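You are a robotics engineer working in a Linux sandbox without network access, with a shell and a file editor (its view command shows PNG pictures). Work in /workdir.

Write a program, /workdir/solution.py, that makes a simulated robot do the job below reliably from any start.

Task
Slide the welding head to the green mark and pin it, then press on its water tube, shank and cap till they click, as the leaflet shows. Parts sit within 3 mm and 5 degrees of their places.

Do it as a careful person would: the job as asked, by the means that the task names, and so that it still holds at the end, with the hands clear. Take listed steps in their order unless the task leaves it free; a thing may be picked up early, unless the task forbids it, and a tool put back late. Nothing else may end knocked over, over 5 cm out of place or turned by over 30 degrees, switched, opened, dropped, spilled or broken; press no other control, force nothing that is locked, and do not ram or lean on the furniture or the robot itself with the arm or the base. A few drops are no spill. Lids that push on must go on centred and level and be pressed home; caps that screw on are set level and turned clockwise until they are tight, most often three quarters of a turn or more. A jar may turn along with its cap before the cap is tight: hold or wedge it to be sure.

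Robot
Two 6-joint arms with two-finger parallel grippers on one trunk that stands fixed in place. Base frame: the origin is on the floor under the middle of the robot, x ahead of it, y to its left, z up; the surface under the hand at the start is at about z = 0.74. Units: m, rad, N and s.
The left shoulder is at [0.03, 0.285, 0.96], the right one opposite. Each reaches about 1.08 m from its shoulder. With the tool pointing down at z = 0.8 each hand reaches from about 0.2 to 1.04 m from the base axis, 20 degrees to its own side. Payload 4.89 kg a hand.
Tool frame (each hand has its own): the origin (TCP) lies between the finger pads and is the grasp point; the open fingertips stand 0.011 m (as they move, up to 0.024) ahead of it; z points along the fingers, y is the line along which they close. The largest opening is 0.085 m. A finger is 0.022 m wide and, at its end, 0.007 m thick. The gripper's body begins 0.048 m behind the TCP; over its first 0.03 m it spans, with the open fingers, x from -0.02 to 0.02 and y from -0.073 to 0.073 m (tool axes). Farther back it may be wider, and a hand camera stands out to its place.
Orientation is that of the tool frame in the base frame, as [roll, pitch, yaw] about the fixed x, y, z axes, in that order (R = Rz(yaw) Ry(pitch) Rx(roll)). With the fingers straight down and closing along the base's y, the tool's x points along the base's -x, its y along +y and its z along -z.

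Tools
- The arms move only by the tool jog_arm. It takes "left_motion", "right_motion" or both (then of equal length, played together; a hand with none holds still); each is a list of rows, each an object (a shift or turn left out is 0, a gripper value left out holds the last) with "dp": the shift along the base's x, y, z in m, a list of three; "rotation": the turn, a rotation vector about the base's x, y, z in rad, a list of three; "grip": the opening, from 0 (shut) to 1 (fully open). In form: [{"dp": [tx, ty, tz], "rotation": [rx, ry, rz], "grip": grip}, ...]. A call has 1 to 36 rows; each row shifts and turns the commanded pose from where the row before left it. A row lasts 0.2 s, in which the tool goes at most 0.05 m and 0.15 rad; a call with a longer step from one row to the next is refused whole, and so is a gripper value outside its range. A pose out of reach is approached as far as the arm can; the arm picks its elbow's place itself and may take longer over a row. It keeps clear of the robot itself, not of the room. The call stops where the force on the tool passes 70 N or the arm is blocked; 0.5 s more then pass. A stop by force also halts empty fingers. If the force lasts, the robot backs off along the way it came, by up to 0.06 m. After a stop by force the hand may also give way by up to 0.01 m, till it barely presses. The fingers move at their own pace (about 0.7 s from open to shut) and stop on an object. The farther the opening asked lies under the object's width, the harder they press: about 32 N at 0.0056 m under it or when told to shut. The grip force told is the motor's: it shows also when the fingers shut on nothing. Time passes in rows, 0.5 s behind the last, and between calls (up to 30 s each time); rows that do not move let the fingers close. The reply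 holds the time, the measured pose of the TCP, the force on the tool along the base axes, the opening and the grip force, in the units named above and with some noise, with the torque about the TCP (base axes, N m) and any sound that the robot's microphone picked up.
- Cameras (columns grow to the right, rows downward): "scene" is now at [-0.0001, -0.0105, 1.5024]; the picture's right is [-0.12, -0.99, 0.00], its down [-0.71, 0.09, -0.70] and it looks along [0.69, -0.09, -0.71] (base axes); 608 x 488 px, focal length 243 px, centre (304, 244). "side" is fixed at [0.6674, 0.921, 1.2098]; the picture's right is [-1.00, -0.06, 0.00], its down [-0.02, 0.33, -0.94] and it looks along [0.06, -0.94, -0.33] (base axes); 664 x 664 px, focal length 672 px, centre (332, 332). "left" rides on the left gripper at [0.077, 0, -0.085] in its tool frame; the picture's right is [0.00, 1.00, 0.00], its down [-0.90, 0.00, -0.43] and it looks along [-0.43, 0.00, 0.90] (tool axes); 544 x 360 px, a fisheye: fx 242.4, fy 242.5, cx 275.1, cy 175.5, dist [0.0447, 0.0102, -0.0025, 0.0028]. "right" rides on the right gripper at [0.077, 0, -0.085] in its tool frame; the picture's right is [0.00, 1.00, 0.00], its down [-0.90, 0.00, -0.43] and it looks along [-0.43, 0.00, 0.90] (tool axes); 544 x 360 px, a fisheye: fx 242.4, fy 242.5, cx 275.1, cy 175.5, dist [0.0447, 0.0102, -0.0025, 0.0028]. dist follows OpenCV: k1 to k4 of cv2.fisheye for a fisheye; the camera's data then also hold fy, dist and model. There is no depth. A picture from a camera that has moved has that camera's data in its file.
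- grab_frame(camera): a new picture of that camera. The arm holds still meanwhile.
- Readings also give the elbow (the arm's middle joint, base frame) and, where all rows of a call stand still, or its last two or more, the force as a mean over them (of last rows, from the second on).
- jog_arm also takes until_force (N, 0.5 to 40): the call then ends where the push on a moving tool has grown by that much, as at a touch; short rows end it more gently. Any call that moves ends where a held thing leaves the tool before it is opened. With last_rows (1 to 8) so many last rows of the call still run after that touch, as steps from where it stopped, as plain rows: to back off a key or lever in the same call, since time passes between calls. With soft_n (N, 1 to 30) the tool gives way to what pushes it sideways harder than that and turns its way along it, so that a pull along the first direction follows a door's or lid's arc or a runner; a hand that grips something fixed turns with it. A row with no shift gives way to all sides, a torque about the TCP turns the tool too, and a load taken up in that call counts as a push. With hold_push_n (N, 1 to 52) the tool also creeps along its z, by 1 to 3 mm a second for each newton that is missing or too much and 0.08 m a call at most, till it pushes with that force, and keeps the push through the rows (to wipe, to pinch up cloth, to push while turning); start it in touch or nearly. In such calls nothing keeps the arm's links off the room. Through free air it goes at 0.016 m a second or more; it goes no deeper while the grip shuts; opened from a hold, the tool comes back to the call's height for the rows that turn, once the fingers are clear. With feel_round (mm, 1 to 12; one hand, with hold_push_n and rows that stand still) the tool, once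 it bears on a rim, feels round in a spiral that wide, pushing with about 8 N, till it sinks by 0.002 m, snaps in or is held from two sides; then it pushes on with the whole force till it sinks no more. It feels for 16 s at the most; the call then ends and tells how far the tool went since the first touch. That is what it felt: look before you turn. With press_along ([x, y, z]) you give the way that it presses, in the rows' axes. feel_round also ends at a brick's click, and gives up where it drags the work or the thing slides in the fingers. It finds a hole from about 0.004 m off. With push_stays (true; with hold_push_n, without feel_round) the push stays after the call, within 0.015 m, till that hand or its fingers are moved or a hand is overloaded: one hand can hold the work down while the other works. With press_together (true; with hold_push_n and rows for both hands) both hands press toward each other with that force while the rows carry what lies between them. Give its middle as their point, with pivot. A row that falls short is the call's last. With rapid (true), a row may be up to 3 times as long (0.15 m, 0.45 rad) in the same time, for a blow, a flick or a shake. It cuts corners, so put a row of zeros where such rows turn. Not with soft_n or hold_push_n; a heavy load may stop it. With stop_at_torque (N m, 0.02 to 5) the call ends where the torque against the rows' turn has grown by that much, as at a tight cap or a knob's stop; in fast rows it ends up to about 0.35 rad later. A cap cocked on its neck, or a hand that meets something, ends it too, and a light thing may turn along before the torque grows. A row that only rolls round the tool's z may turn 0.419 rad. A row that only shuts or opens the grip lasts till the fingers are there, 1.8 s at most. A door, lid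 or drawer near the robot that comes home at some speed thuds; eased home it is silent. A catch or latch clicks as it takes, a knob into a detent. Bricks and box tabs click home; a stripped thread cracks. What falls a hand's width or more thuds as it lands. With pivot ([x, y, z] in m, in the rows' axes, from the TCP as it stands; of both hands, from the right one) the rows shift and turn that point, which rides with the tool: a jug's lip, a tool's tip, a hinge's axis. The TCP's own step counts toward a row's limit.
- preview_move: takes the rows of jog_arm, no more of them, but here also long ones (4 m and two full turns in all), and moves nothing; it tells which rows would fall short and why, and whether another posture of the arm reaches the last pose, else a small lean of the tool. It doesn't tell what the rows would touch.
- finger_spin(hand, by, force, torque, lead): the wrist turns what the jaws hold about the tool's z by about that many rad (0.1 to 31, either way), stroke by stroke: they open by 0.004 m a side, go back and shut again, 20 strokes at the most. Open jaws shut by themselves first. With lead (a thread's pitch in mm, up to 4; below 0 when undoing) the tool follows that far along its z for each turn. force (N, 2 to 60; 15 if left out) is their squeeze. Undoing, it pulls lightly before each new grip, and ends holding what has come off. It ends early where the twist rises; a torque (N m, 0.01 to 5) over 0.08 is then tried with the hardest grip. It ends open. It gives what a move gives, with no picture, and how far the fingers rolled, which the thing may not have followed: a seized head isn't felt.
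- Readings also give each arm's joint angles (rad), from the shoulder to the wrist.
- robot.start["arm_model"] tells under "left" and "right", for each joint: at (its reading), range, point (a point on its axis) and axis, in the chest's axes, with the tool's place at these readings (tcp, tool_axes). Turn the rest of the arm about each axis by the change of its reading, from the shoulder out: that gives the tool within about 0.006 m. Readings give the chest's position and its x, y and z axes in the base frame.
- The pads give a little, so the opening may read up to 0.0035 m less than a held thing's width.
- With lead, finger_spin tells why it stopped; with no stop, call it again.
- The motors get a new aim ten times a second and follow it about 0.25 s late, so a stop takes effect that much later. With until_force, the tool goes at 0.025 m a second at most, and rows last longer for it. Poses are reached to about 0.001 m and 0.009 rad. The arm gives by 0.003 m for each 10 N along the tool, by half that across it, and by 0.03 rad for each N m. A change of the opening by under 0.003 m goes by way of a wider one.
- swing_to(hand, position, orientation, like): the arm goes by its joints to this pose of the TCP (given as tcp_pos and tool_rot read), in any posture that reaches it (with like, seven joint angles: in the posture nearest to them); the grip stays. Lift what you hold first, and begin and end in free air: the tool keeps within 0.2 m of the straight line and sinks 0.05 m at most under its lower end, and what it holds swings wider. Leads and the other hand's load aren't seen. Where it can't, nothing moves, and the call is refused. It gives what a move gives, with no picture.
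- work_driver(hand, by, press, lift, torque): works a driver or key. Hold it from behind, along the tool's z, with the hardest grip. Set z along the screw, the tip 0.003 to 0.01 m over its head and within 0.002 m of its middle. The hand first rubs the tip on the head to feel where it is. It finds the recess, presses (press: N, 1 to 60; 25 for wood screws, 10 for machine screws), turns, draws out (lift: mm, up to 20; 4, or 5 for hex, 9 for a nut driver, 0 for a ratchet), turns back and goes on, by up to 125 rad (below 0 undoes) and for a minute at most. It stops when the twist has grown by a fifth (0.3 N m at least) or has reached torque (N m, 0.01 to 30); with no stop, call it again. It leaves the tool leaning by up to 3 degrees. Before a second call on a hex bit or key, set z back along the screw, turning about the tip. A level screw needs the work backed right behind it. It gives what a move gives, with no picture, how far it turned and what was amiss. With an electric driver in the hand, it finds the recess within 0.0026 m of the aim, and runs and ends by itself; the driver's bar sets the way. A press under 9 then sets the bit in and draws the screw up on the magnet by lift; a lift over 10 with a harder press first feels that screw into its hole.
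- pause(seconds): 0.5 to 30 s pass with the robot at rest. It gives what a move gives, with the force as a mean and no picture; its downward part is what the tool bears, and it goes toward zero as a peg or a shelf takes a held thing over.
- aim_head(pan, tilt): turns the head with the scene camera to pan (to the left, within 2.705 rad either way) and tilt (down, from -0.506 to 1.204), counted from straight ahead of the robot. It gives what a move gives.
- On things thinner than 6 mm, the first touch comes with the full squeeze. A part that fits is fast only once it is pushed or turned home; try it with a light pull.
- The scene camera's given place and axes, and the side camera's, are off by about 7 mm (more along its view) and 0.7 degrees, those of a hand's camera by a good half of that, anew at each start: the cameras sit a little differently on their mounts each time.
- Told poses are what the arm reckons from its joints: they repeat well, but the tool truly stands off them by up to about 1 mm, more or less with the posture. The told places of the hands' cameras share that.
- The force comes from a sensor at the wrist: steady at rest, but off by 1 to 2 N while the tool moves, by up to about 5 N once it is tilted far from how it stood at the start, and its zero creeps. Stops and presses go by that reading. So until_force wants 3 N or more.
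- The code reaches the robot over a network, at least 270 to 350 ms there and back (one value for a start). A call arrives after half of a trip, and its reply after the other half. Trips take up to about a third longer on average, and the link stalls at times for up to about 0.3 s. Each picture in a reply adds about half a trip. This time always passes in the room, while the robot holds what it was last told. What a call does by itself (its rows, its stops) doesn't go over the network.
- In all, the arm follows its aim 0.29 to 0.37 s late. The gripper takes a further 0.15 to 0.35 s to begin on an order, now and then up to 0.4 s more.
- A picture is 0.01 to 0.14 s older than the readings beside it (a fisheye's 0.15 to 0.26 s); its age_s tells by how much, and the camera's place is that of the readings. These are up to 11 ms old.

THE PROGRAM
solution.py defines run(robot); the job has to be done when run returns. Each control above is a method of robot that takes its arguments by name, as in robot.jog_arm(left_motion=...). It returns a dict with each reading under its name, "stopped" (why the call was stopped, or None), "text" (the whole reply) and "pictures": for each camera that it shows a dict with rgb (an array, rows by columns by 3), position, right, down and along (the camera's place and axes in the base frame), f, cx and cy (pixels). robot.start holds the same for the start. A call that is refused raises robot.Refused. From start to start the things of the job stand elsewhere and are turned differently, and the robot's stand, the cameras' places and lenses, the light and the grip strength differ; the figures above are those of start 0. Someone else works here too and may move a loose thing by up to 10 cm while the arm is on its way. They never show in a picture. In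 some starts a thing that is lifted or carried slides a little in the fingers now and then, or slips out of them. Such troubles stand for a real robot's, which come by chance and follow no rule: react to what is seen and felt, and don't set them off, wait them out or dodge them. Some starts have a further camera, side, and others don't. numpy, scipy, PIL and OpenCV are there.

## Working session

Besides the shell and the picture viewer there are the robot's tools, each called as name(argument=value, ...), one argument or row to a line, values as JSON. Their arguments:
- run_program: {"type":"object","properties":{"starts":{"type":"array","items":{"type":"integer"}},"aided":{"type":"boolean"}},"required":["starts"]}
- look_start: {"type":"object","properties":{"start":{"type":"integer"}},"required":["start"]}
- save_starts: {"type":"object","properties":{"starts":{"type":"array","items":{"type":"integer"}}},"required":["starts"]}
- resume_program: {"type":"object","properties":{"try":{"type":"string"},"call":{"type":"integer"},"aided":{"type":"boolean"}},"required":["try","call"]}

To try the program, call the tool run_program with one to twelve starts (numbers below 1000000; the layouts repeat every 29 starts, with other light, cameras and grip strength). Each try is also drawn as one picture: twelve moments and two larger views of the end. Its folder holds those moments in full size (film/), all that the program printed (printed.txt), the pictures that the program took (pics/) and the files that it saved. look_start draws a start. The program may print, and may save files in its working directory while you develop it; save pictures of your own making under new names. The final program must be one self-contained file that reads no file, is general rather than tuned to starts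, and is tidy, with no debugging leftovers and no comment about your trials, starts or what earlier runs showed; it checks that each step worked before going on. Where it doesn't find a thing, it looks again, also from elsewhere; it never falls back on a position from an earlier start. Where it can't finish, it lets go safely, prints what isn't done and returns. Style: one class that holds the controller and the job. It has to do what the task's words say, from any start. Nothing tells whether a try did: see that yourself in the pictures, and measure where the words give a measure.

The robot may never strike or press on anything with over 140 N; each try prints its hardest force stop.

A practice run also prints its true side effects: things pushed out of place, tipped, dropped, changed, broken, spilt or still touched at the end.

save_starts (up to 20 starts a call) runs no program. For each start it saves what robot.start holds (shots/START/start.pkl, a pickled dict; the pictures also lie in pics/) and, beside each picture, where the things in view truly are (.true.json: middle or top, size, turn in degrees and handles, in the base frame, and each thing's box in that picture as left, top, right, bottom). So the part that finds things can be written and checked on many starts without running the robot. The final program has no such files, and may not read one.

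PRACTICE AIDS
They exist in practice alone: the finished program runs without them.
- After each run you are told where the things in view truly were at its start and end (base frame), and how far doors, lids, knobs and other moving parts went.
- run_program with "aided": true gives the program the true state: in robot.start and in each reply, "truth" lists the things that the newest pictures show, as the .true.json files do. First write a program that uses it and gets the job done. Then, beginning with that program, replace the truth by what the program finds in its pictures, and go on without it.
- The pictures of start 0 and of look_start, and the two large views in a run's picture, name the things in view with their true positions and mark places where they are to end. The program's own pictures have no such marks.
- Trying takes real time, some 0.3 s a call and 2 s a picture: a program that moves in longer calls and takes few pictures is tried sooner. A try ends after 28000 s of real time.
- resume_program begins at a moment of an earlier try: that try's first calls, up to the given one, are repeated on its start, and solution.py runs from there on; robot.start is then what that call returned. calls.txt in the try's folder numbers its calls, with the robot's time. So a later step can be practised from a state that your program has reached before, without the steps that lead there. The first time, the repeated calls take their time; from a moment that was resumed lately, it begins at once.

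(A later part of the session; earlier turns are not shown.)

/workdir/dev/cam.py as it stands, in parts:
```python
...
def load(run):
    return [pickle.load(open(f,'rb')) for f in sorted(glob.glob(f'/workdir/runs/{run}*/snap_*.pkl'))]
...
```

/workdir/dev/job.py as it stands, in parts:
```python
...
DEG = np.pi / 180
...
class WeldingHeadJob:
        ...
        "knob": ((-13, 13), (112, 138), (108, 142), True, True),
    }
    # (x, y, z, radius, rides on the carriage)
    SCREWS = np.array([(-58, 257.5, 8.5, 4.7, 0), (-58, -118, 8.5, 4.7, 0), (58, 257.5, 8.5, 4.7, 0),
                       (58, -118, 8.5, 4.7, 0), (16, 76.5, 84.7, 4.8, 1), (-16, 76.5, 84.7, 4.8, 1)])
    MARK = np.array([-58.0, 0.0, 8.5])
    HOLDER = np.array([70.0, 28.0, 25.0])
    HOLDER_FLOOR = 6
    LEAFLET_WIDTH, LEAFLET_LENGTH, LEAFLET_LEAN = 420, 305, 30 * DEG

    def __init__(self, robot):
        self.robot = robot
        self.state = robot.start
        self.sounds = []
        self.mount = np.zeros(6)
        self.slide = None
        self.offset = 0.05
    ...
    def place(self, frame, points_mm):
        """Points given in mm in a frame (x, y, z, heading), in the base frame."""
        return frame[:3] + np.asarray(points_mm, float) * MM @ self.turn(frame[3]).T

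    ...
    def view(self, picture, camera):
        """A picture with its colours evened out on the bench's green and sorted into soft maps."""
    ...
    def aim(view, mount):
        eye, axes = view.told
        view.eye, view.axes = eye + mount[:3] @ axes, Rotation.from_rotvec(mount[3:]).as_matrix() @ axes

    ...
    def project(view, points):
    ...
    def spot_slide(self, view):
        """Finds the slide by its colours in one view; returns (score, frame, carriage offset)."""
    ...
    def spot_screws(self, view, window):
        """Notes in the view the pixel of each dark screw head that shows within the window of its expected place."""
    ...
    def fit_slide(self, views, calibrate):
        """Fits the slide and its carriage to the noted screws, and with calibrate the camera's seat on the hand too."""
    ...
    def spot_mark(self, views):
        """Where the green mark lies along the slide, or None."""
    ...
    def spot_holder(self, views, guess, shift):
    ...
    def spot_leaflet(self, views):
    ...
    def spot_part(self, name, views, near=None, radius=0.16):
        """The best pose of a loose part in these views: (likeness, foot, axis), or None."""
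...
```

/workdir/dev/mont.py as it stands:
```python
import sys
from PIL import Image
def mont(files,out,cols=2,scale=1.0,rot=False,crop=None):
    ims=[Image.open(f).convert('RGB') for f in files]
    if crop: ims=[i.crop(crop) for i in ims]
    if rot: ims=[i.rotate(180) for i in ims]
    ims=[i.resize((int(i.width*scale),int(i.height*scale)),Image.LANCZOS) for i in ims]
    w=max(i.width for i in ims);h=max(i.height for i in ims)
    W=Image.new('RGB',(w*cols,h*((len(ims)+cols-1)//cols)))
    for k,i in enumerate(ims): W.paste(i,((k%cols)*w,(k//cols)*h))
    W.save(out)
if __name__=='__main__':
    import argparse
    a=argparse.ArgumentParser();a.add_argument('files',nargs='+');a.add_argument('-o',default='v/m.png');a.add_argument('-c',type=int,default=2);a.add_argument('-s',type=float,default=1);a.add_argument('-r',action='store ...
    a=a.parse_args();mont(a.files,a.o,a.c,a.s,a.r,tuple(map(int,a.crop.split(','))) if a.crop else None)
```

View /workdir/v/a.png

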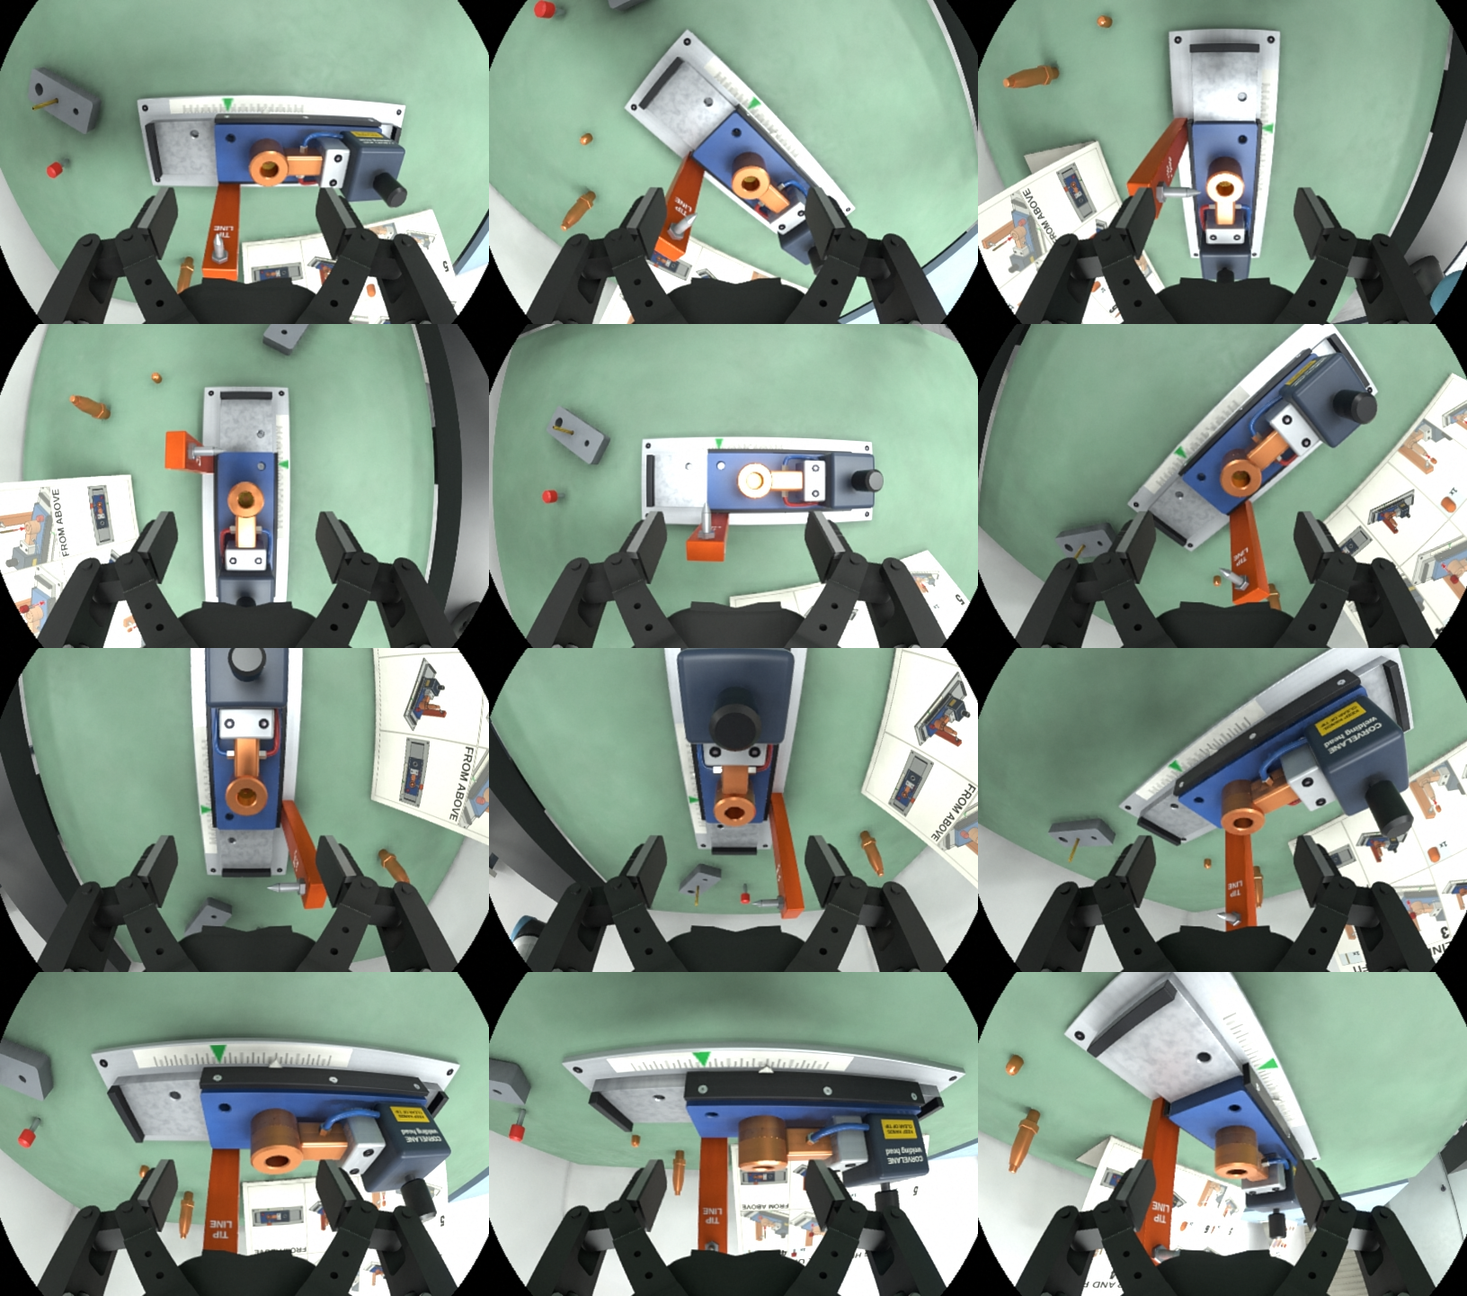

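View /workdir/v/b.png

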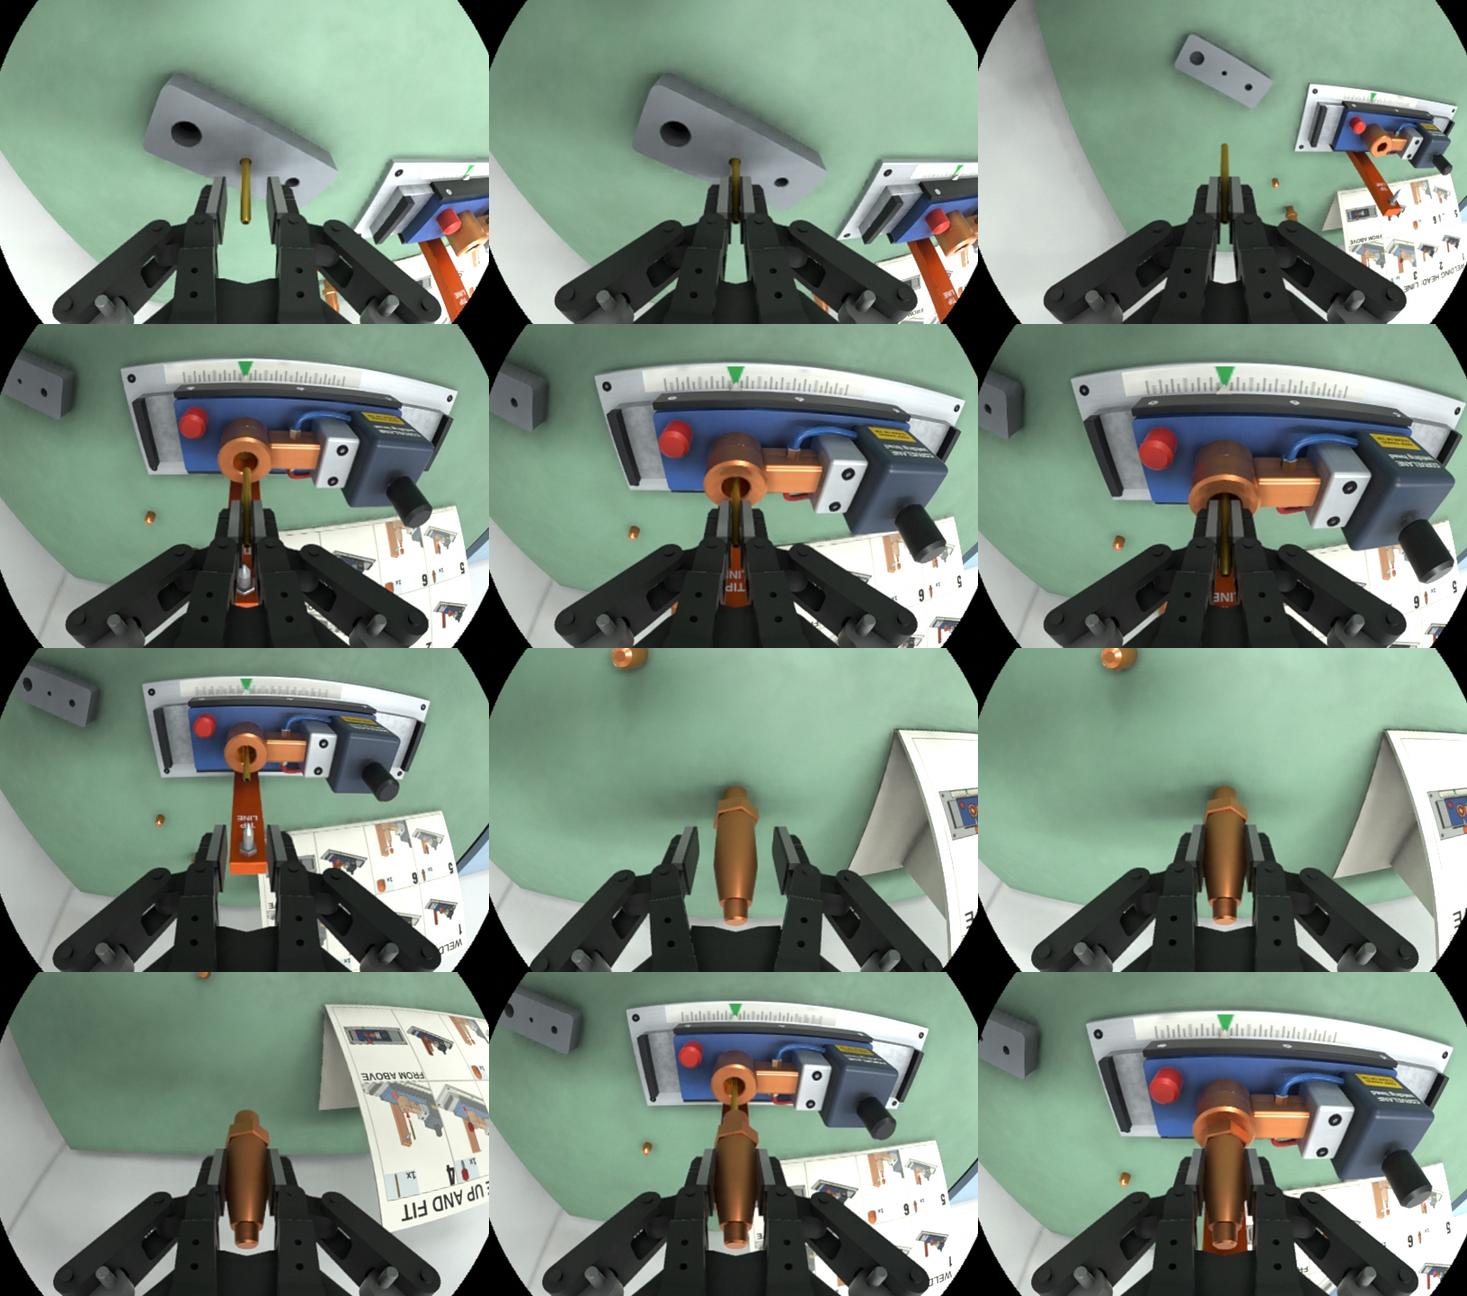

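```bash
cd /workdir/dev; cat > off.py <<'EOF'
import sys,time,pickle,json,glob,numpy as np,cv2
from types import SimpleNamespace
from job import *
import cam
np.set_printoptions(precision=4,suppress=True,linewidth=160)
def job(s):
    d=pickle.load(open(f'/workdir/shots/{s}/start.pkl','rb'))
    return WeldingHeadJob(SimpleNamespace(start=d))
def truth(s):
    T={}
    for f in glob.glob(f'/workdir/shots/{s}/pics/*.true.json'):
        for t in json.load(open(f))['things']: T[t['name']]=t
    return T
def views(j,run):
    out=[]
    for s in cam.load(run):
        j.state={**j.state,**s['r']}
        out.append(j.view(s['pic'],'right'))
    return out
def draw(j,v,pts,scale=2,col=(255,0,255),im=None):
    if im is None: im=cv2.resize(np.clip(v.rgb,0,255).astype(np.uint8),None,fx=scale,fy=scale,interpolation=cv2.INTER_CUBIC)
    for p in j.project(v,np.asarray(pts)).reshape(-1,2):
        if np.abs(p).max()<2000: cv2.circle(im,tuple(int(round(x)) for x in ((p+.5)*scale-.5)*8),6,col,-1,cv2.LINE_AA,3)
    return im
def sheet(ims,f,cols=3):
    h=max(i.shape[0] for i in ims);w=max(i.shape[1] for i in ims)
    W=np.zeros((h*((len(ims)+cols-1)//cols),w*cols,3),np.uint8)
    for k,i in enumerate(ims): W[(k//cols)*h:(k//cols)*h+i.shape[0],(k%cols)*w:(k%cols)*w+i.shape[1]]=i
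    cv2.imwrite('/workdir/v/'+f,W[...,::-1])
EOF
cat > t2.py <<'EOF'
from off import *
j=job(28);V=views(j,'005')
t=time.time();sc,j.slide,j.offset=j.spot_slide(V[4]);print(sc,j.slide,j.offset,time.time()-t)
for use in ([0,1,2,7],[4,5,6,9],[0,1,3,5],list(range(13))):
    j.mount=np.zeros(6)
    for v in V: j.aim(v,j.mount)
    sc,j.slide,j.offset=j.spot_slide(V[use[0]])
    U=[V[i] for i in use];t=time.time()
    for w in (14,5,2):
        for v in U: j.spot_screws(v,w)
        r=j.fit_slide(U,True)
        print(w,[list(v.screws) for v in U],'res %.2f'%r,j.mount*1000,j.slide,'%.4f'%j.offset)
    print('mark',j.spot_mark(U),time.time()-t)
print(np.load('cal005.npy')*1000)
for v in V: j.aim(v,j.mount)
t=time.time();print('leaflet',j.spot_leaflet(V[:9]),time.time()-t)
t=time.time();print('holder',j.spot_holder([V[1],V[5]],np.array([.5,-.2]),.1),time.time()-t)
EOF
python3 t2.py
```

```text
0.64142746 [0.5617 0.0463 0.74   0.0003] 0.030000000000000013 0.2888791561126709
14 [[0, 1, 3, 4, 5], [0, 1, 3, 4, 5], [1, 2, 3, 4, 5], [4, 5]] res 0.09 [ 0.3391  3.4555 -6.4886 -1.6051 -3.8617 -2.5885] [ 0.5645  0.0498  0.7401 -0.0033] 0.0500
5 [[0, 1, 3, 4, 5], [0, 1, 3, 4, 5], [0, 1, 2, 3, 4, 5], [4, 5]] res 0.09 [ 0.314   3.6266 -6.4777 -2.1789 -3.8959 -2.0916] [ 0.5646  0.0498  0.7401 -0.0027] 0.0500
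2 [[0, 1, 3, 4, 5], [0, 1, 3, 4, 5], [0, 1, 2, 3, 4, 5], [4, 5]] res 0.09 [ 0.3125  3.6146 -6.4652 -2.1346 -3.9128 -2.1353] [ 0.5646  0.0498  0.7401 -0.0028] 0.0500
mark -0.00047463111513185494 0.3074686527252197
14 [[0, 1, 2], [1, 3], [1, 3], [0, 1]] res 0.06 [ 0.6253  3.1659 -6.276  -1.1153 -3.4468  2.0409] [0.565  0.0499 0.7398 0.002 ] 0.0300
5 [[0, 1, 2], [1, 3], [1, 3], [0, 1]] res 0.07 [ 0.5694  3.1181 -6.2619 -1.0073 -3.5583  1.9006] [0.565  0.0499 0.7398 0.0018] 0.0300
2 [[0, 1, 2], [1, 3], [1, 3], [0, 1]] res 0.07 [ 0.5825  3.1087 -6.2634 -0.9813 -3.5232  1.9234] [0.565  0.0499 0.7398 0.0019] 0.0300
mark -0.0002530916955418794 0.24147558212280273
14 [[0, 1, 3, 4, 5], [0, 1, 3, 4, 5], [1, 3, 4, 5], [1, 3, 4, 5]] res 0.12 [-0.012   3.1154 -6.2294 -0.7695 -5.1097  1.2244] [0.5648 0.0499 0.7396 0.0011] 0.0500
5 [[0, 1, 3, 4, 5], [0, 1, 3, 4, 5], [1, 3, 4, 5], [1, 3, 4, 5]] res 0.11 [-0.0399  3.1654 -6.1904 -0.9521 -5.1612  1.0822] [0.5648 0.0499 0.7396 0.001 ] 0.0500
2 [[0, 1, 3, 4, 5], [0, 1, 3, 4, 5], [1, 3, 4, 5], [1, 3, 4, 5]] res 0.11 [-0.0469  3.1637 -6.1953 -0.9587 -5.1906  1.1022] [0.5648 0.0499 0.7396 0.001 ] 0.0500
mark -0.00040124255711424537 0.31732654571533203
14 [[0, 1, 3, 4, 5], [0, 1, 3, 4, 5], [1, 2, 3, 4, 5], [1, 3, 4, 5], [0, 1, 2, 4, 5], [1, 3, 4, 5], [1, 3, 4, 5], [4, 5], [1, 4, 5], [0, 1], [0, 1], [3], [1, 3, 4, 5]] res 0.09 [ 0.1875  3.387  -6.3859 -1.8265 -4.1567  0.8651] [0.5648 0.0498 0.7398 0.0005] 0.0500
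5 [[0, 1, 4, 5], [0, 1, 3, 4, 5], [0, 1, 2, 3, 4, 5], [1, 3, 4, 5], [0, 1, 2, 4, 5], [1, 3, 4, 5], [1, 3, 4, 5], [4, 5], [1, 4, 5], [0, 1, 4, 5], [0, 1], [3], [1, 3, 4, 5]] res 0.10 [ 0.1152  3.4037 -6.3316 -1.9088 -4.4096  1.1253] [0.5648 0.0498 0.7399 0.0009] 0.0500
2 [[0, 1, 4, 5], [0, 1, 3, 4, 5], [0, 1, 2, 3, 4, 5], [1, 3, 4, 5], [0, 1, 2, 4, 5], [1, 3, 4, 5], [1, 3, 4, 5], [4, 5], [1, 4, 5], [0, 1, 4, 5], [0, 1], [3], [1, 3, 4, 5]] res 0.10 [ 0.1136  3.408  -6.3408 -1.9087 -4.4168  1.1692] [0.5648 0.0498 0.7399 0.0009] 0.0500
mark -0.00043195424619767674 0.8704121112823486
[ 0.1595  3.343  -6.3969 -1.1896 -4.4816 -0.2129]
leaflet (np.float32(0.78863347), array([0.7349, 0.2682, 0.7399, 0.1242])) 0.40100526809692383
holder (np.float32(0.83588266), array([ 0.476 , -0.2129,  0.7399,  1.1131])) 0.050815582275390625
```

```bash
cd /workdir/dev; cat > t3.py <<'EOF'
from off import *
j=job(28);j.mount=np.load('cal005.npy');V=views(j,'007');j.slide=np.array([.565,.05,.74,0]);j.offset=0
fr=np.array([.736,.274,.74,7*DEG]);ims=[]
d=j.robot.start
for v in [V[8],V[2],j.view(d['pictures']['scene'],'scene'),j.view(d['pictures']['side'],'side')]:
    im=None
    for lean,col in ((20,(255,0,0)),(30,(0,0,255))):
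        L=265/np.cos(lean*DEG)
        pts=[(h*np.sin(lean*DEG),y,h*np.cos(lean*DEG)) for y in (-210,210) for h in np.linspace(0,L,12)]
        im=draw(j,v,j.place(fr,pts),1.3,col,im)
    ims.append(im)
sheet(ims,'a.png',2)
EOF
python3 t3.py
```

```text
(no output)
```

View /workdir/v/a.png

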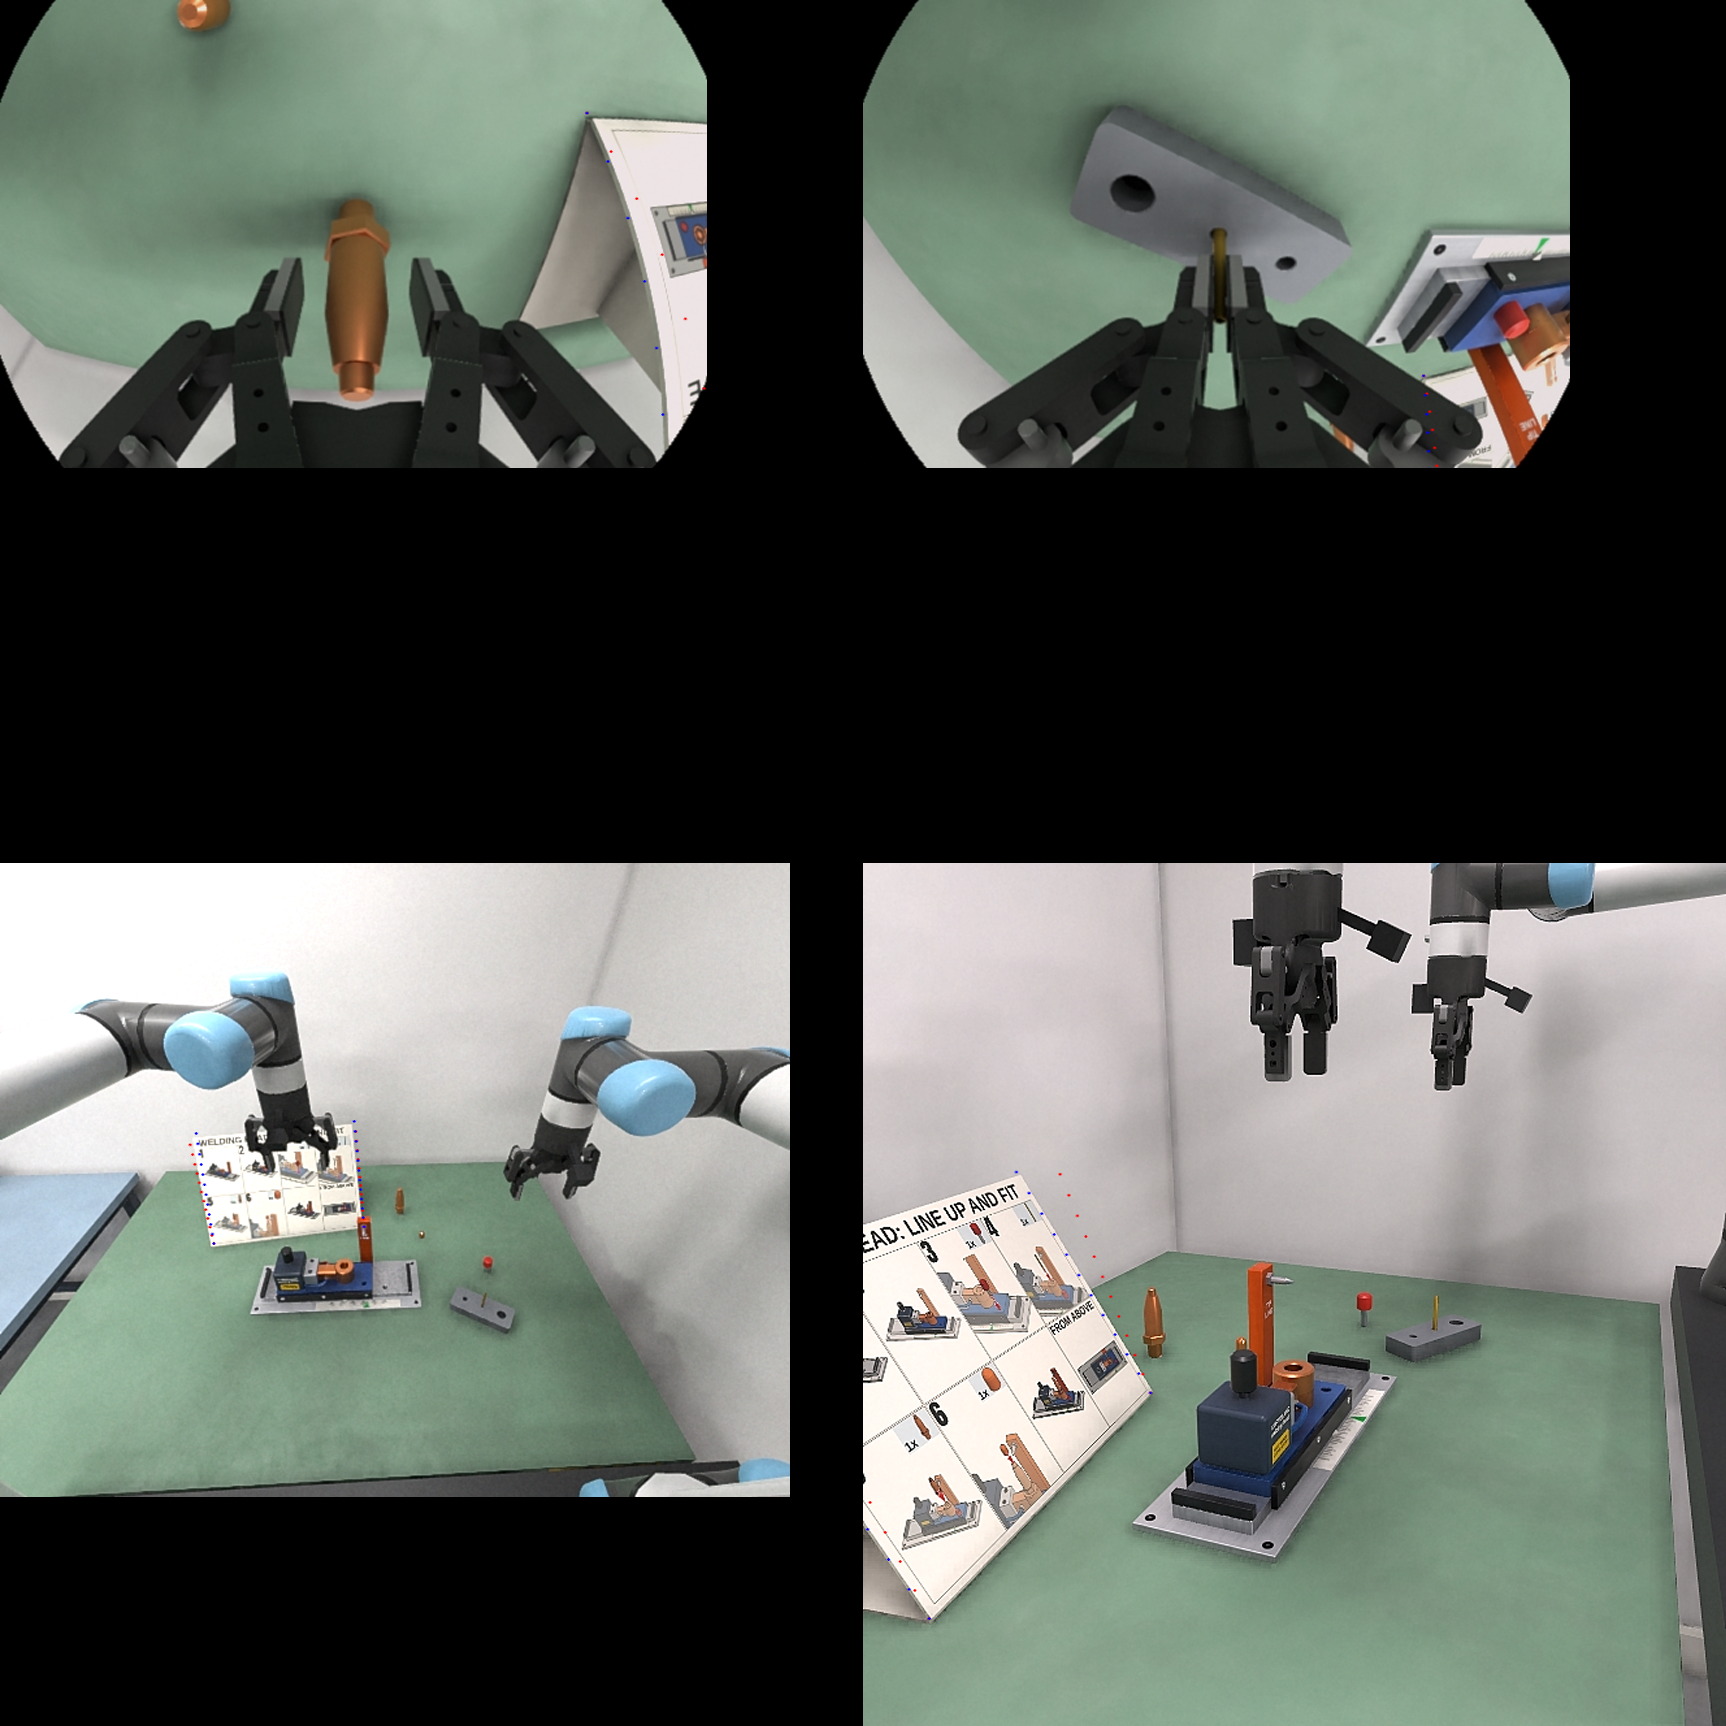

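```bash
cd /workdir/dev; sed -i 's/420, 305, 30 \* DEG/420, 302, 28 * DEG/' job.py; cat > t4.py <<'EOF'
from off import *
j=job(28);j.mount=np.load('cal005.npy');V=views(j,'005');j.slide=np.array([.5648,.0499,.74,0]);j.offset=.05
j.leaflet=np.array([.736,.274,.74,7*DEG]);j.holder=np.array([.479,-.218,.74,59*DEG])
T=truth(28);N={'pin':'locking pin','tube':'brass water tube','shank':'copper shank','cap':'copper tip cap'}
for use in [[i] for i in range(25)]+[[1,4,5]]:
    U=[V[i] for i in use];row=[];t=time.time();j.loose={}
    for n in N:
        r=j.spot_part(n,U)
        tr=np.r_[T[N[n]]['centre'][:2],T[N[n]]['foot_top_z'][0]]
        if r is None: row.append('%s -'%n)
        else:
            row.append('%s %.2f %s %3.0f'%(n,r[0],((r[1]-tr)*1000).round(1),np.arccos(r[2][2])/DEG))
            if n=='shank': j.loose[n]=r[1:]
    print(use,' | '.join(row),'%.1fs'%(time.time()-t),flush=True)
EOF
python3 t4.py
```

```text
[0] pin 0.86 [-1.6  0.1  9.7]  86 | tube 1.05 [-0.5  2.4  0. ]   1 | shank 0.78 [ 79.3 -25.9  20.5]  97 | cap 0.62 [233.    7.6   7.4]  90 1.6s
[1] pin 0.88 [-1.   1.1 -0. ]   0 | tube - | shank 0.91 [-1.4 -0.4 -0. ]   0 | cap 1.00 [-0.8  0.4 -0. ]   0 1.8s
[2] pin - | tube - | shank 0.98 [-1.4 -0.2 -0. ]   0 | cap 1.04 [-0.6  0.5 -0. ]   0 1.3s
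[3] pin - | tube - | shank 0.96 [-9.1  3.6  9.9]  84 | cap 0.98 [-0.3  0.6 -0. ]   0 1.4s
[4] pin 0.87 [-0.3  0.3 -0. ]   0 | tube 1.03 [0.8 1.3 0. ]   1 | shank - | cap - 1.4s
[5] pin - | tube 0.87 [ -0.6 -97.4  -2.6]  91 | shank 0.58 [ 66.6 -33.5  10.3]  86 | cap 0.96 [ 0.3 -0.7 -0. ]   0 1.4s
[6] pin - | tube 0.54 [371.9 131.7  -4.3]  89 | shank 0.89 [ 0.4 -0.9 -0. ]   0 | cap - 0.8s
[7] pin 0.89 [   5.3 -110.3   15.9]  96 | tube 0.83 [ -17.9 -103.2   26.4]  96 | shank 0.92 [-0.8  0.1 -0.1]   0 | cap - 1.7s
[8] pin - | tube 1.03 [-1.1  6.9  0. ]   1 | shank 0.60 [ 0.3 -1.6 -0.1]   0 | cap 0.99 [ 5.9 -6.3  8.1]  95 1.5s
[9] pin 0.88 [ 15.8 -29.8   7.8]  82 | tube 0.56 [341.  167.3  -4.3]  88 | shank 0.83 [ 0.8 -1.1 -0.2]   0 | cap 0.90 [ 0.7 -0.3 -0. ]   0 1.9s
[10] pin 0.89 [-1.3  1.2 -0.1]   0 | tube 0.49 [348.3 175.9  -4. ]  90 | shank 0.88 [ 5.1 -2.5 -0.4]   0 | cap 0.97 [-1.   0.2  5.6]  81 1.7s
[11] pin - | tube 0.49 [453.  169.6  -2.7]  91 | shank 0.94 [-0.  -0.1 -0.1]   0 | cap 1.04 [ 0.1  0.5 -0. ]   0 1.5s
[12] pin - | tube 0.45 [404.7 156.6  -2.6]  91 | shank 0.92 [-1.2 -0.2 -0. ]   0 | cap 1.04 [-0.3  0.5 -0. ]   0 1.4s
[13] pin 0.95 [-0.3 -1.  -0. ]   0 | tube 0.95 [ 0.3 -3.4 -0. ]   0 | shank 0.90 [102.2  65.5   8.5]  86 | cap - 1.3s
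[14] pin 0.89 [ 1.  -0.9 -0.2]   0 | tube 1.04 [ 0.1 -0.2 -0.1]   1 | shank 0.62 [98.8 59.1 22.7] 104 | cap 1.03 [ 3.2  1.8 -0. ]   0 1.9s
[15] pin 0.78 [-0.5 -0.4 -0.2]   0 | tube 1.05 [-0.9 -0.9 -0. ]   1 | shank 0.92 [ 3.1  2.4 -0.3]   0 | cap 0.96 [-4.2 -3.2  6.8]  84 1.8s
[16] pin 0.95 [-0.1 -0.1 -0.1]   0 | tube - | shank 0.99 [ 0.1 -0.5  0. ]   0 | cap 1.03 [-0.1 -0.3 -0. ]   0 1.8s
[17] pin - | tube - | shank 0.94 [ 0.3 -0.6 -0.3]   0 | cap 1.05 [ 0.1 -0.2 -0. ]   0 1.1s
[18] pin - | tube 0.45 [405.7 184.8   1.5]  94 | shank 0.95 [ 0.  -0.2 -0.2]   0 | cap 1.04 [-0.2  0.4 -0. ]   0 1.3s
[19] pin - | tube - | shank 1.01 [-0.3 -0.5 -0. ]   0 | cap 1.03 [ 0.3  0.5 -0. ]   0 1.3s
[20] pin - | tube - | shank 0.94 [ 0.1 -0.6 -0.2]   0 | cap 1.02 [ 0.4 -0.1 -0. ]   0 1.2s
[21] pin - | tube - | shank 0.95 [-0.7 -0.5 -0.2]   0 | cap 0.47 [ 18.5 476.9   5. ]  88 1.2s
[22] pin - | tube 1.05 [-1.9 -1.2 -0. ]   0 | shank - | cap 0.84 [7.8 4.5 6.2]  87 1.0s
[23] pin 0.78 [ 0.7 -0.  -0.1]   0 | tube 1.05 [-1.4 -0.7 -0. ]   0 | shank 0.86 [ 6.   3.3 -0.2]   0 | cap 0.98 [11.3  6.7  7.7]  96 1.6s
[24] pin 0.85 [-0.2 -0.4 -0.1]   0 | tube 1.05 [-1.5 -1.7  0. ]   1 | shank 0.51 [-73.1 -10.7   8.1]  84 | cap 0.91 [110.   61.9   7.7]  92 1.8s
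[1, 4, 5] pin 0.87 [-0.6  0.5 -0.2]   0 | tube 1.02 [0.7 1.2 0. ]   1 | shank 0.67 [-0.9 -0.4 -0.1]   0 | cap 0.96 [-0.6  0.3  0.1]   0 3.7s
```

```bash
cd /workdir/dev; python3 - <<'EOF'
import pickle,numpy as np
d=pickle.load(open('../shots/0/start.pkl','rb'))
m=d['arm_model']['right']
for k,v in m.items(): print(k,np.round(np.array(v,float),3).tolist())
print([k for k in d])
from off import *
for s in (23,24,8,4,16,11,17):
    T=truth(s);O=np.array(T['welding head']['handles'][0])-[0,.175,.128]
    print(s,O)
    for n,t in T.items():
        if n!='welding head': print('   ',n,t['centre'],t['size'],t['yaw'],t['tilt'],t['foot_top_z'])
EOF
cat ../runs/007_start28/calls.txt | head -30; cat ../runs/006_start28/printed.txt | cut -c1-260 | head -40
```

```text
at [-0.064, -0.006, 0.0, 1.762, 1.756, 1.57, -0.064]
range [[-2.967, 2.967], [-1.658, 1.955], [0.0, 0.0], [0.035, 2.862], [-1.152, 4.765], [-2.967, 2.967], [-3.054, 3.054]]
point [[0.06, -0.42, 0.0], [0.069, -0.282, 0.0], [0.069, -0.282, 0.0], [0.058, -0.413, 0.425], [0.442, -0.438, 0.353], [0.451, -0.311, 0.353], [0.55, -0.317, 0.252]]
axis [[0.0, 0.0, 1.0], [0.064, 0.998, 0.0], [0.0, 0.0, 0.0], [0.064, 0.998, 0.0], [-0.064, -0.998, 0.0], [-0.998, 0.064, 0.0], [-0.0, 0.001, -1.0]]
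slides [0.0, 0.0, 0.0, 0.0, 0.0, 0.0, 0.0]
tcp [0.55, -0.317, 0.11]
tool_axes [[-1.0, 0.0, 0.0], [0.0, 1.0, 0.001], [-0.0, 0.001, -1.0]]
['stopped', 'text', 'time', 'left_tcp_pos', 'left_tool_rot', 'left_force', 'left_torque', 'left_grip_width', 'left_finger_force', 'left_joint angles', 'left_elbow', 'right_tcp_pos', 'right_tool_rot', 'right_force', 'right_torque', 'right_grip_width', 'right_finger_force', 'right_joint angles', 'right_elbow', 'chest position', 'chest axes', 'head pan, tilt', 'pictures', 'arm_model']
23 [0.765 0.05  0.74 ]
    locking pin [0.895, -0.139, 0.765] [0.023, 0.023, 0.051] 50.0 0 [0.74, 0.791]
    brass water tube [0.642, -0.203, 0.78] [0.006, 0.006, 0.068] -62.0 0 [0.746, 0.814]
    copper shank [0.701, -0.322, 0.753] [0.027, 0.031, 0.097] 118.0 93 [0.737, 0.769]
    copper tip cap [0.583, -0.1, 0.75] [0.016, 0.016, 0.02] 1.0 0 [0.74, 0.76]
    grey parts holder [0.642, -0.203, 0.752] [0.14, 0.056, 0.025] -62.0 0 [0.74, 0.765]
24 [0.765 0.05  0.74 ]
    locking pin [0.648, -0.181, 0.771] [0.023, 0.023, 0.051] 77.0 0 [0.746, 0.797]
    brass water tube [0.628, -0.145, 0.78] [0.006, 0.006, 0.068] -65.0 0 [0.746, 0.814]
    copper shank [0.896, -0.245, 0.788] [0.027, 0.031, 0.097] 124.0 0 [0.74, 0.837]
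    copper tip cap [0.783, -0.172, 0.75] [0.016, 0.016, 0.02] 15.0 0 [0.74, 0.76]
8 [0.815 0.05  0.74 ]
    locking pin [0.629, -0.162, 0.765] [0.023, 0.023, 0.051] 177.0 0 [0.74, 0.791]
    brass water tube [0.658, -0.138, 0.78] [0.006, 0.006, 0.068] -64.0 0 [0.746, 0.814]
    copper shank [0.908, -0.111, 0.788] [0.027, 0.031, 0.097] 165.0 0 [0.74, 0.837]
    copper tip cap [0.8, -0.123, 0.75] [0.016, 0.016, 0.02] -24.0 0 [0.74, 0.76]
    grey parts holder [0.658, -0.138, 0.752] [0.14, 0.056, 0.025] -64.0 0 [0.74, 0.765]
4 [0.765 0.05  0.74 ]
    locking pin [0.898, 0.031, 0.765] [0.023, 0.023, 0.051] -67.0 0 [0.74, 0.791]
    brass water tube [0.815, -0.203, 0.78] [0.006, 0.006, 0.068] -125.0 0 [0.746, 0.814]
    copper shank [0.612, -0.194, 0.788] [0.027, 0.031, 0.097] -146.0 0 [0.74, 0.837]
    copper tip cap [0.597, -0.043, 0.75] [0.016, 0.016, 0.02] -57.0 0 [0.74, 0.76]
    grey parts holder [0.815, -0.203, 0.752] [0.14, 0.056, 0.025] -125.0 0 [0.74, 0.765]
16 [0.765 0.    0.74 ]
    locking pin [0.725, -0.276, 0.765] [0.023, 0.023, 0.051] -69.0 0 [0.74, 0.791]
    brass water tube [0.613, -0.241, 0.78] [0.006, 0.006, 0.068] -69.0 0 [0.746, 0.814]
    copper shank [0.828, -0.059, 0.796] [0.027, 0.031, 0.097] 82.0 0 [0.748, 0.845]
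    copper tip cap [0.818, -0.384, 0.75] [0.016, 0.016, 0.02] 73.0 0 [0.74, 0.76]
    grey parts holder [0.613, -0.241, 0.752] [0.14, 0.056, 0.025] -69.0 0 [0.74, 0.765]
11 [ 0.815 -0.05   0.74 ]
    locking pin [0.945, -0.191, 0.765] [0.023, 0.023, 0.051] 9.0 0 [0.74, 0.791]
    brass water tube [0.763, -0.279, 0.78] [0.006, 0.006, 0.068] -111.0 0 [0.746, 0.814]
    copper shank [1.073, -0.157, 0.788] [0.027, 0.031, 0.097] 81.0 0 [0.74, 0.837]
    copper tip cap [0.896, -0.234, 0.75] [0.016, 0.016, 0.02] -118.0 0 [0.74, 0.76]
    grey parts holder [0.763, -0.279, 0.752] [0.14, 0.056, 0.025] -111.0 0 [0.74, 0.765]
17 [0.565 0.05  0.74 ]
    locking pin [0.378, -0.028, 0.765] [0.023, 0.023, 0.051] -173.0 0 [0.74, 0.791]
    brass water tube [0.641, -0.226, 0.78] [0.006, 0.006, 0.068] -90.0 0 [0.746, 0.814]
    copper shank [0.429, -0.016, 0.788] [0.027, 0.031, 0.097] -139.0 0 [0.74, 0.837]
    copper tip cap [0.71, -0.095, 0.75] [0.016, 0.016, 0.02] 144.0 0 [0.74, 0.76]
    grey parts holder [0.641, -0.226, 0.752] [0.14, 0.056, 0.025] -90.0 0 [0.74, 0.765]
    leaflet [0.801, 0.209, 0.873] [0.42, 0.193, 0.265] -104.0 0 [0.74, 1.005]
1 2.9 s jog_arm
2 4.0 s jog_arm
3 4.4 s grab_frame
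4 7.8 s jog_arm
5 8.9 s jog_arm
6 9.2 s grab_frame
7 11.0 s jog_arm
8 12.1 s jog_arm
9 12.4 s grab_frame
10 14.2 s jog_arm
11 15.3 s jog_arm
12 15.6 s grab_frame
13 19.0 s jog_arm
14 20.3 s jog_arm
15 22.6 s jog_arm
16 23.9 s jog_arm
17 25.2 s jog_arm
18 26.5 s jog_arm
19 27.9 s jog_arm
20 29.2 s jog_arm
21 29.5 s grab_frame
22 31.4 s jog_arm
23 33.1 s jog_arm
24 35.5 s jog_arm
25 35.8 s grab_frame
26 38.1 s jog_arm
27 39.6 s jog_arm
28 39.9 s grab_frame
29 41.8 s jog_arm
30 42.1 s grab_frame
[0.2586 0.878  1.1749]
knob t 22.6 pos [0.5648, 0.225, 0.8854] F [-0.2, -3.0, -0.3] T [0.05, -0.04, -0.15] w 0.0248 21.8 stop None []
slide t 23.9 pos [0.565, 0.2165, 0.8852] F [0.1, 2.3, 1.1] T [0.09, 0.01, -0.08] w 0.0248 21.5 stop None []
slide t 25.2 pos [0.565, 0.2068, 0.8853] F [-0.3, 2.5, 0.1] T [0.05, -0.07, 0.08] w 0.0248 21.8 stop None []
slide t 26.5 pos [0.565, 0.1963, 0.8851] F [-1.2, 2.6, -0.7] T [-0.03, -0.07, 0.02] w 0.0248 21.7 stop None []
slide t 27.9 pos [0.5649, 0.186, 0.8854] F [-2.2, 2.1, 0.6] T [0.22, 0.03, 0.1] w 0.0248 21.7 stop None []
slide t 29.2 pos [0.565, 0.1762, 0.8855] F [-3.8, 2.3, 0.8] T [0.01, -0.06, 0.13] w 0.0248 21.4 stop None []
   truth {'name': 'welding head', 'centre': [0.565, 0.126, 0.792], 'handles': [[0.565, 0.177, 0.868]], 'moves': 'slides', 'axis': [0.0, -1.0, 0.0], 'now': 0.0483, 'shut_open': [0.0, 0.05]}
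open t 31.4 pos [0.565, 0.1752, 0.8853] F [0.0, -0.3, 0.3] T [0.03, 0.0, 0.0] w 0.0507 0.0 stop None []
pin t 41.8 pos [0.5926, -0.2568, 0.7971] F [0.0, -0.6, 0.5] T [0.11, 0.01, 0.03] w 0.0229 21.5 stop None []
over t 49.8 pos [0.543, 0.0045, 0.839] F [0.3, 0.1, -0.4] T [-0.01, 0.05, 0.02] w 0.0229 21.4 stop None []
touch t 54.2 pos [0.5431, 0.0055, 0.808] F [1.0, 0.8, 0.2] T [-0.04, 0.12, 0.02] w 0.0229 22.0 stop stopped in row 18 (right hand): the force on the tool changed by as much as was asked; the commanded pose now lies on the row's line, as far along as the tool g
   truth {'name': 'locking pin', 'centre': [0.543, 0.005, 0.777], 'yaw': -104.0, 'tilt': 0, 'foot_top_z': [0.751, 0.802]}
feel t 62.5 pos [0.5443, 0.0058, 0.808] F [0.3, 0.2, 0.3] T [0.01, 0.19, 0.02] w 0.0229 21.7 stop stopped in row 5 (right hand): it sank and bears again, or is held from two sides; the commanded pose is now the measured one ['the right tool went since the firs
   truth {'name': 'locking pin', 'centre': [0.543, 0.005, 0.777], 'yaw': -103.0, 'tilt': 1, 'foot_top_z': [0.751, 0.802]}
   truth {'name': 'locking pin', 'centre': [0.543, 0.005, 0.776], 'yaw': -102.0, 'tilt': 0, 'foot_top_z': [0.751, 0.802]}
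```

```bash
cd /workdir; python3 dev/mont.py $(ls runs/007_start28/pics/*right.png | sed -n 14,23p) $(ls runs/006_start28/pics/*right.png | tail -n 6) -c 4 -s 0.8 -o v/b.png
```

```text
(no output)
```

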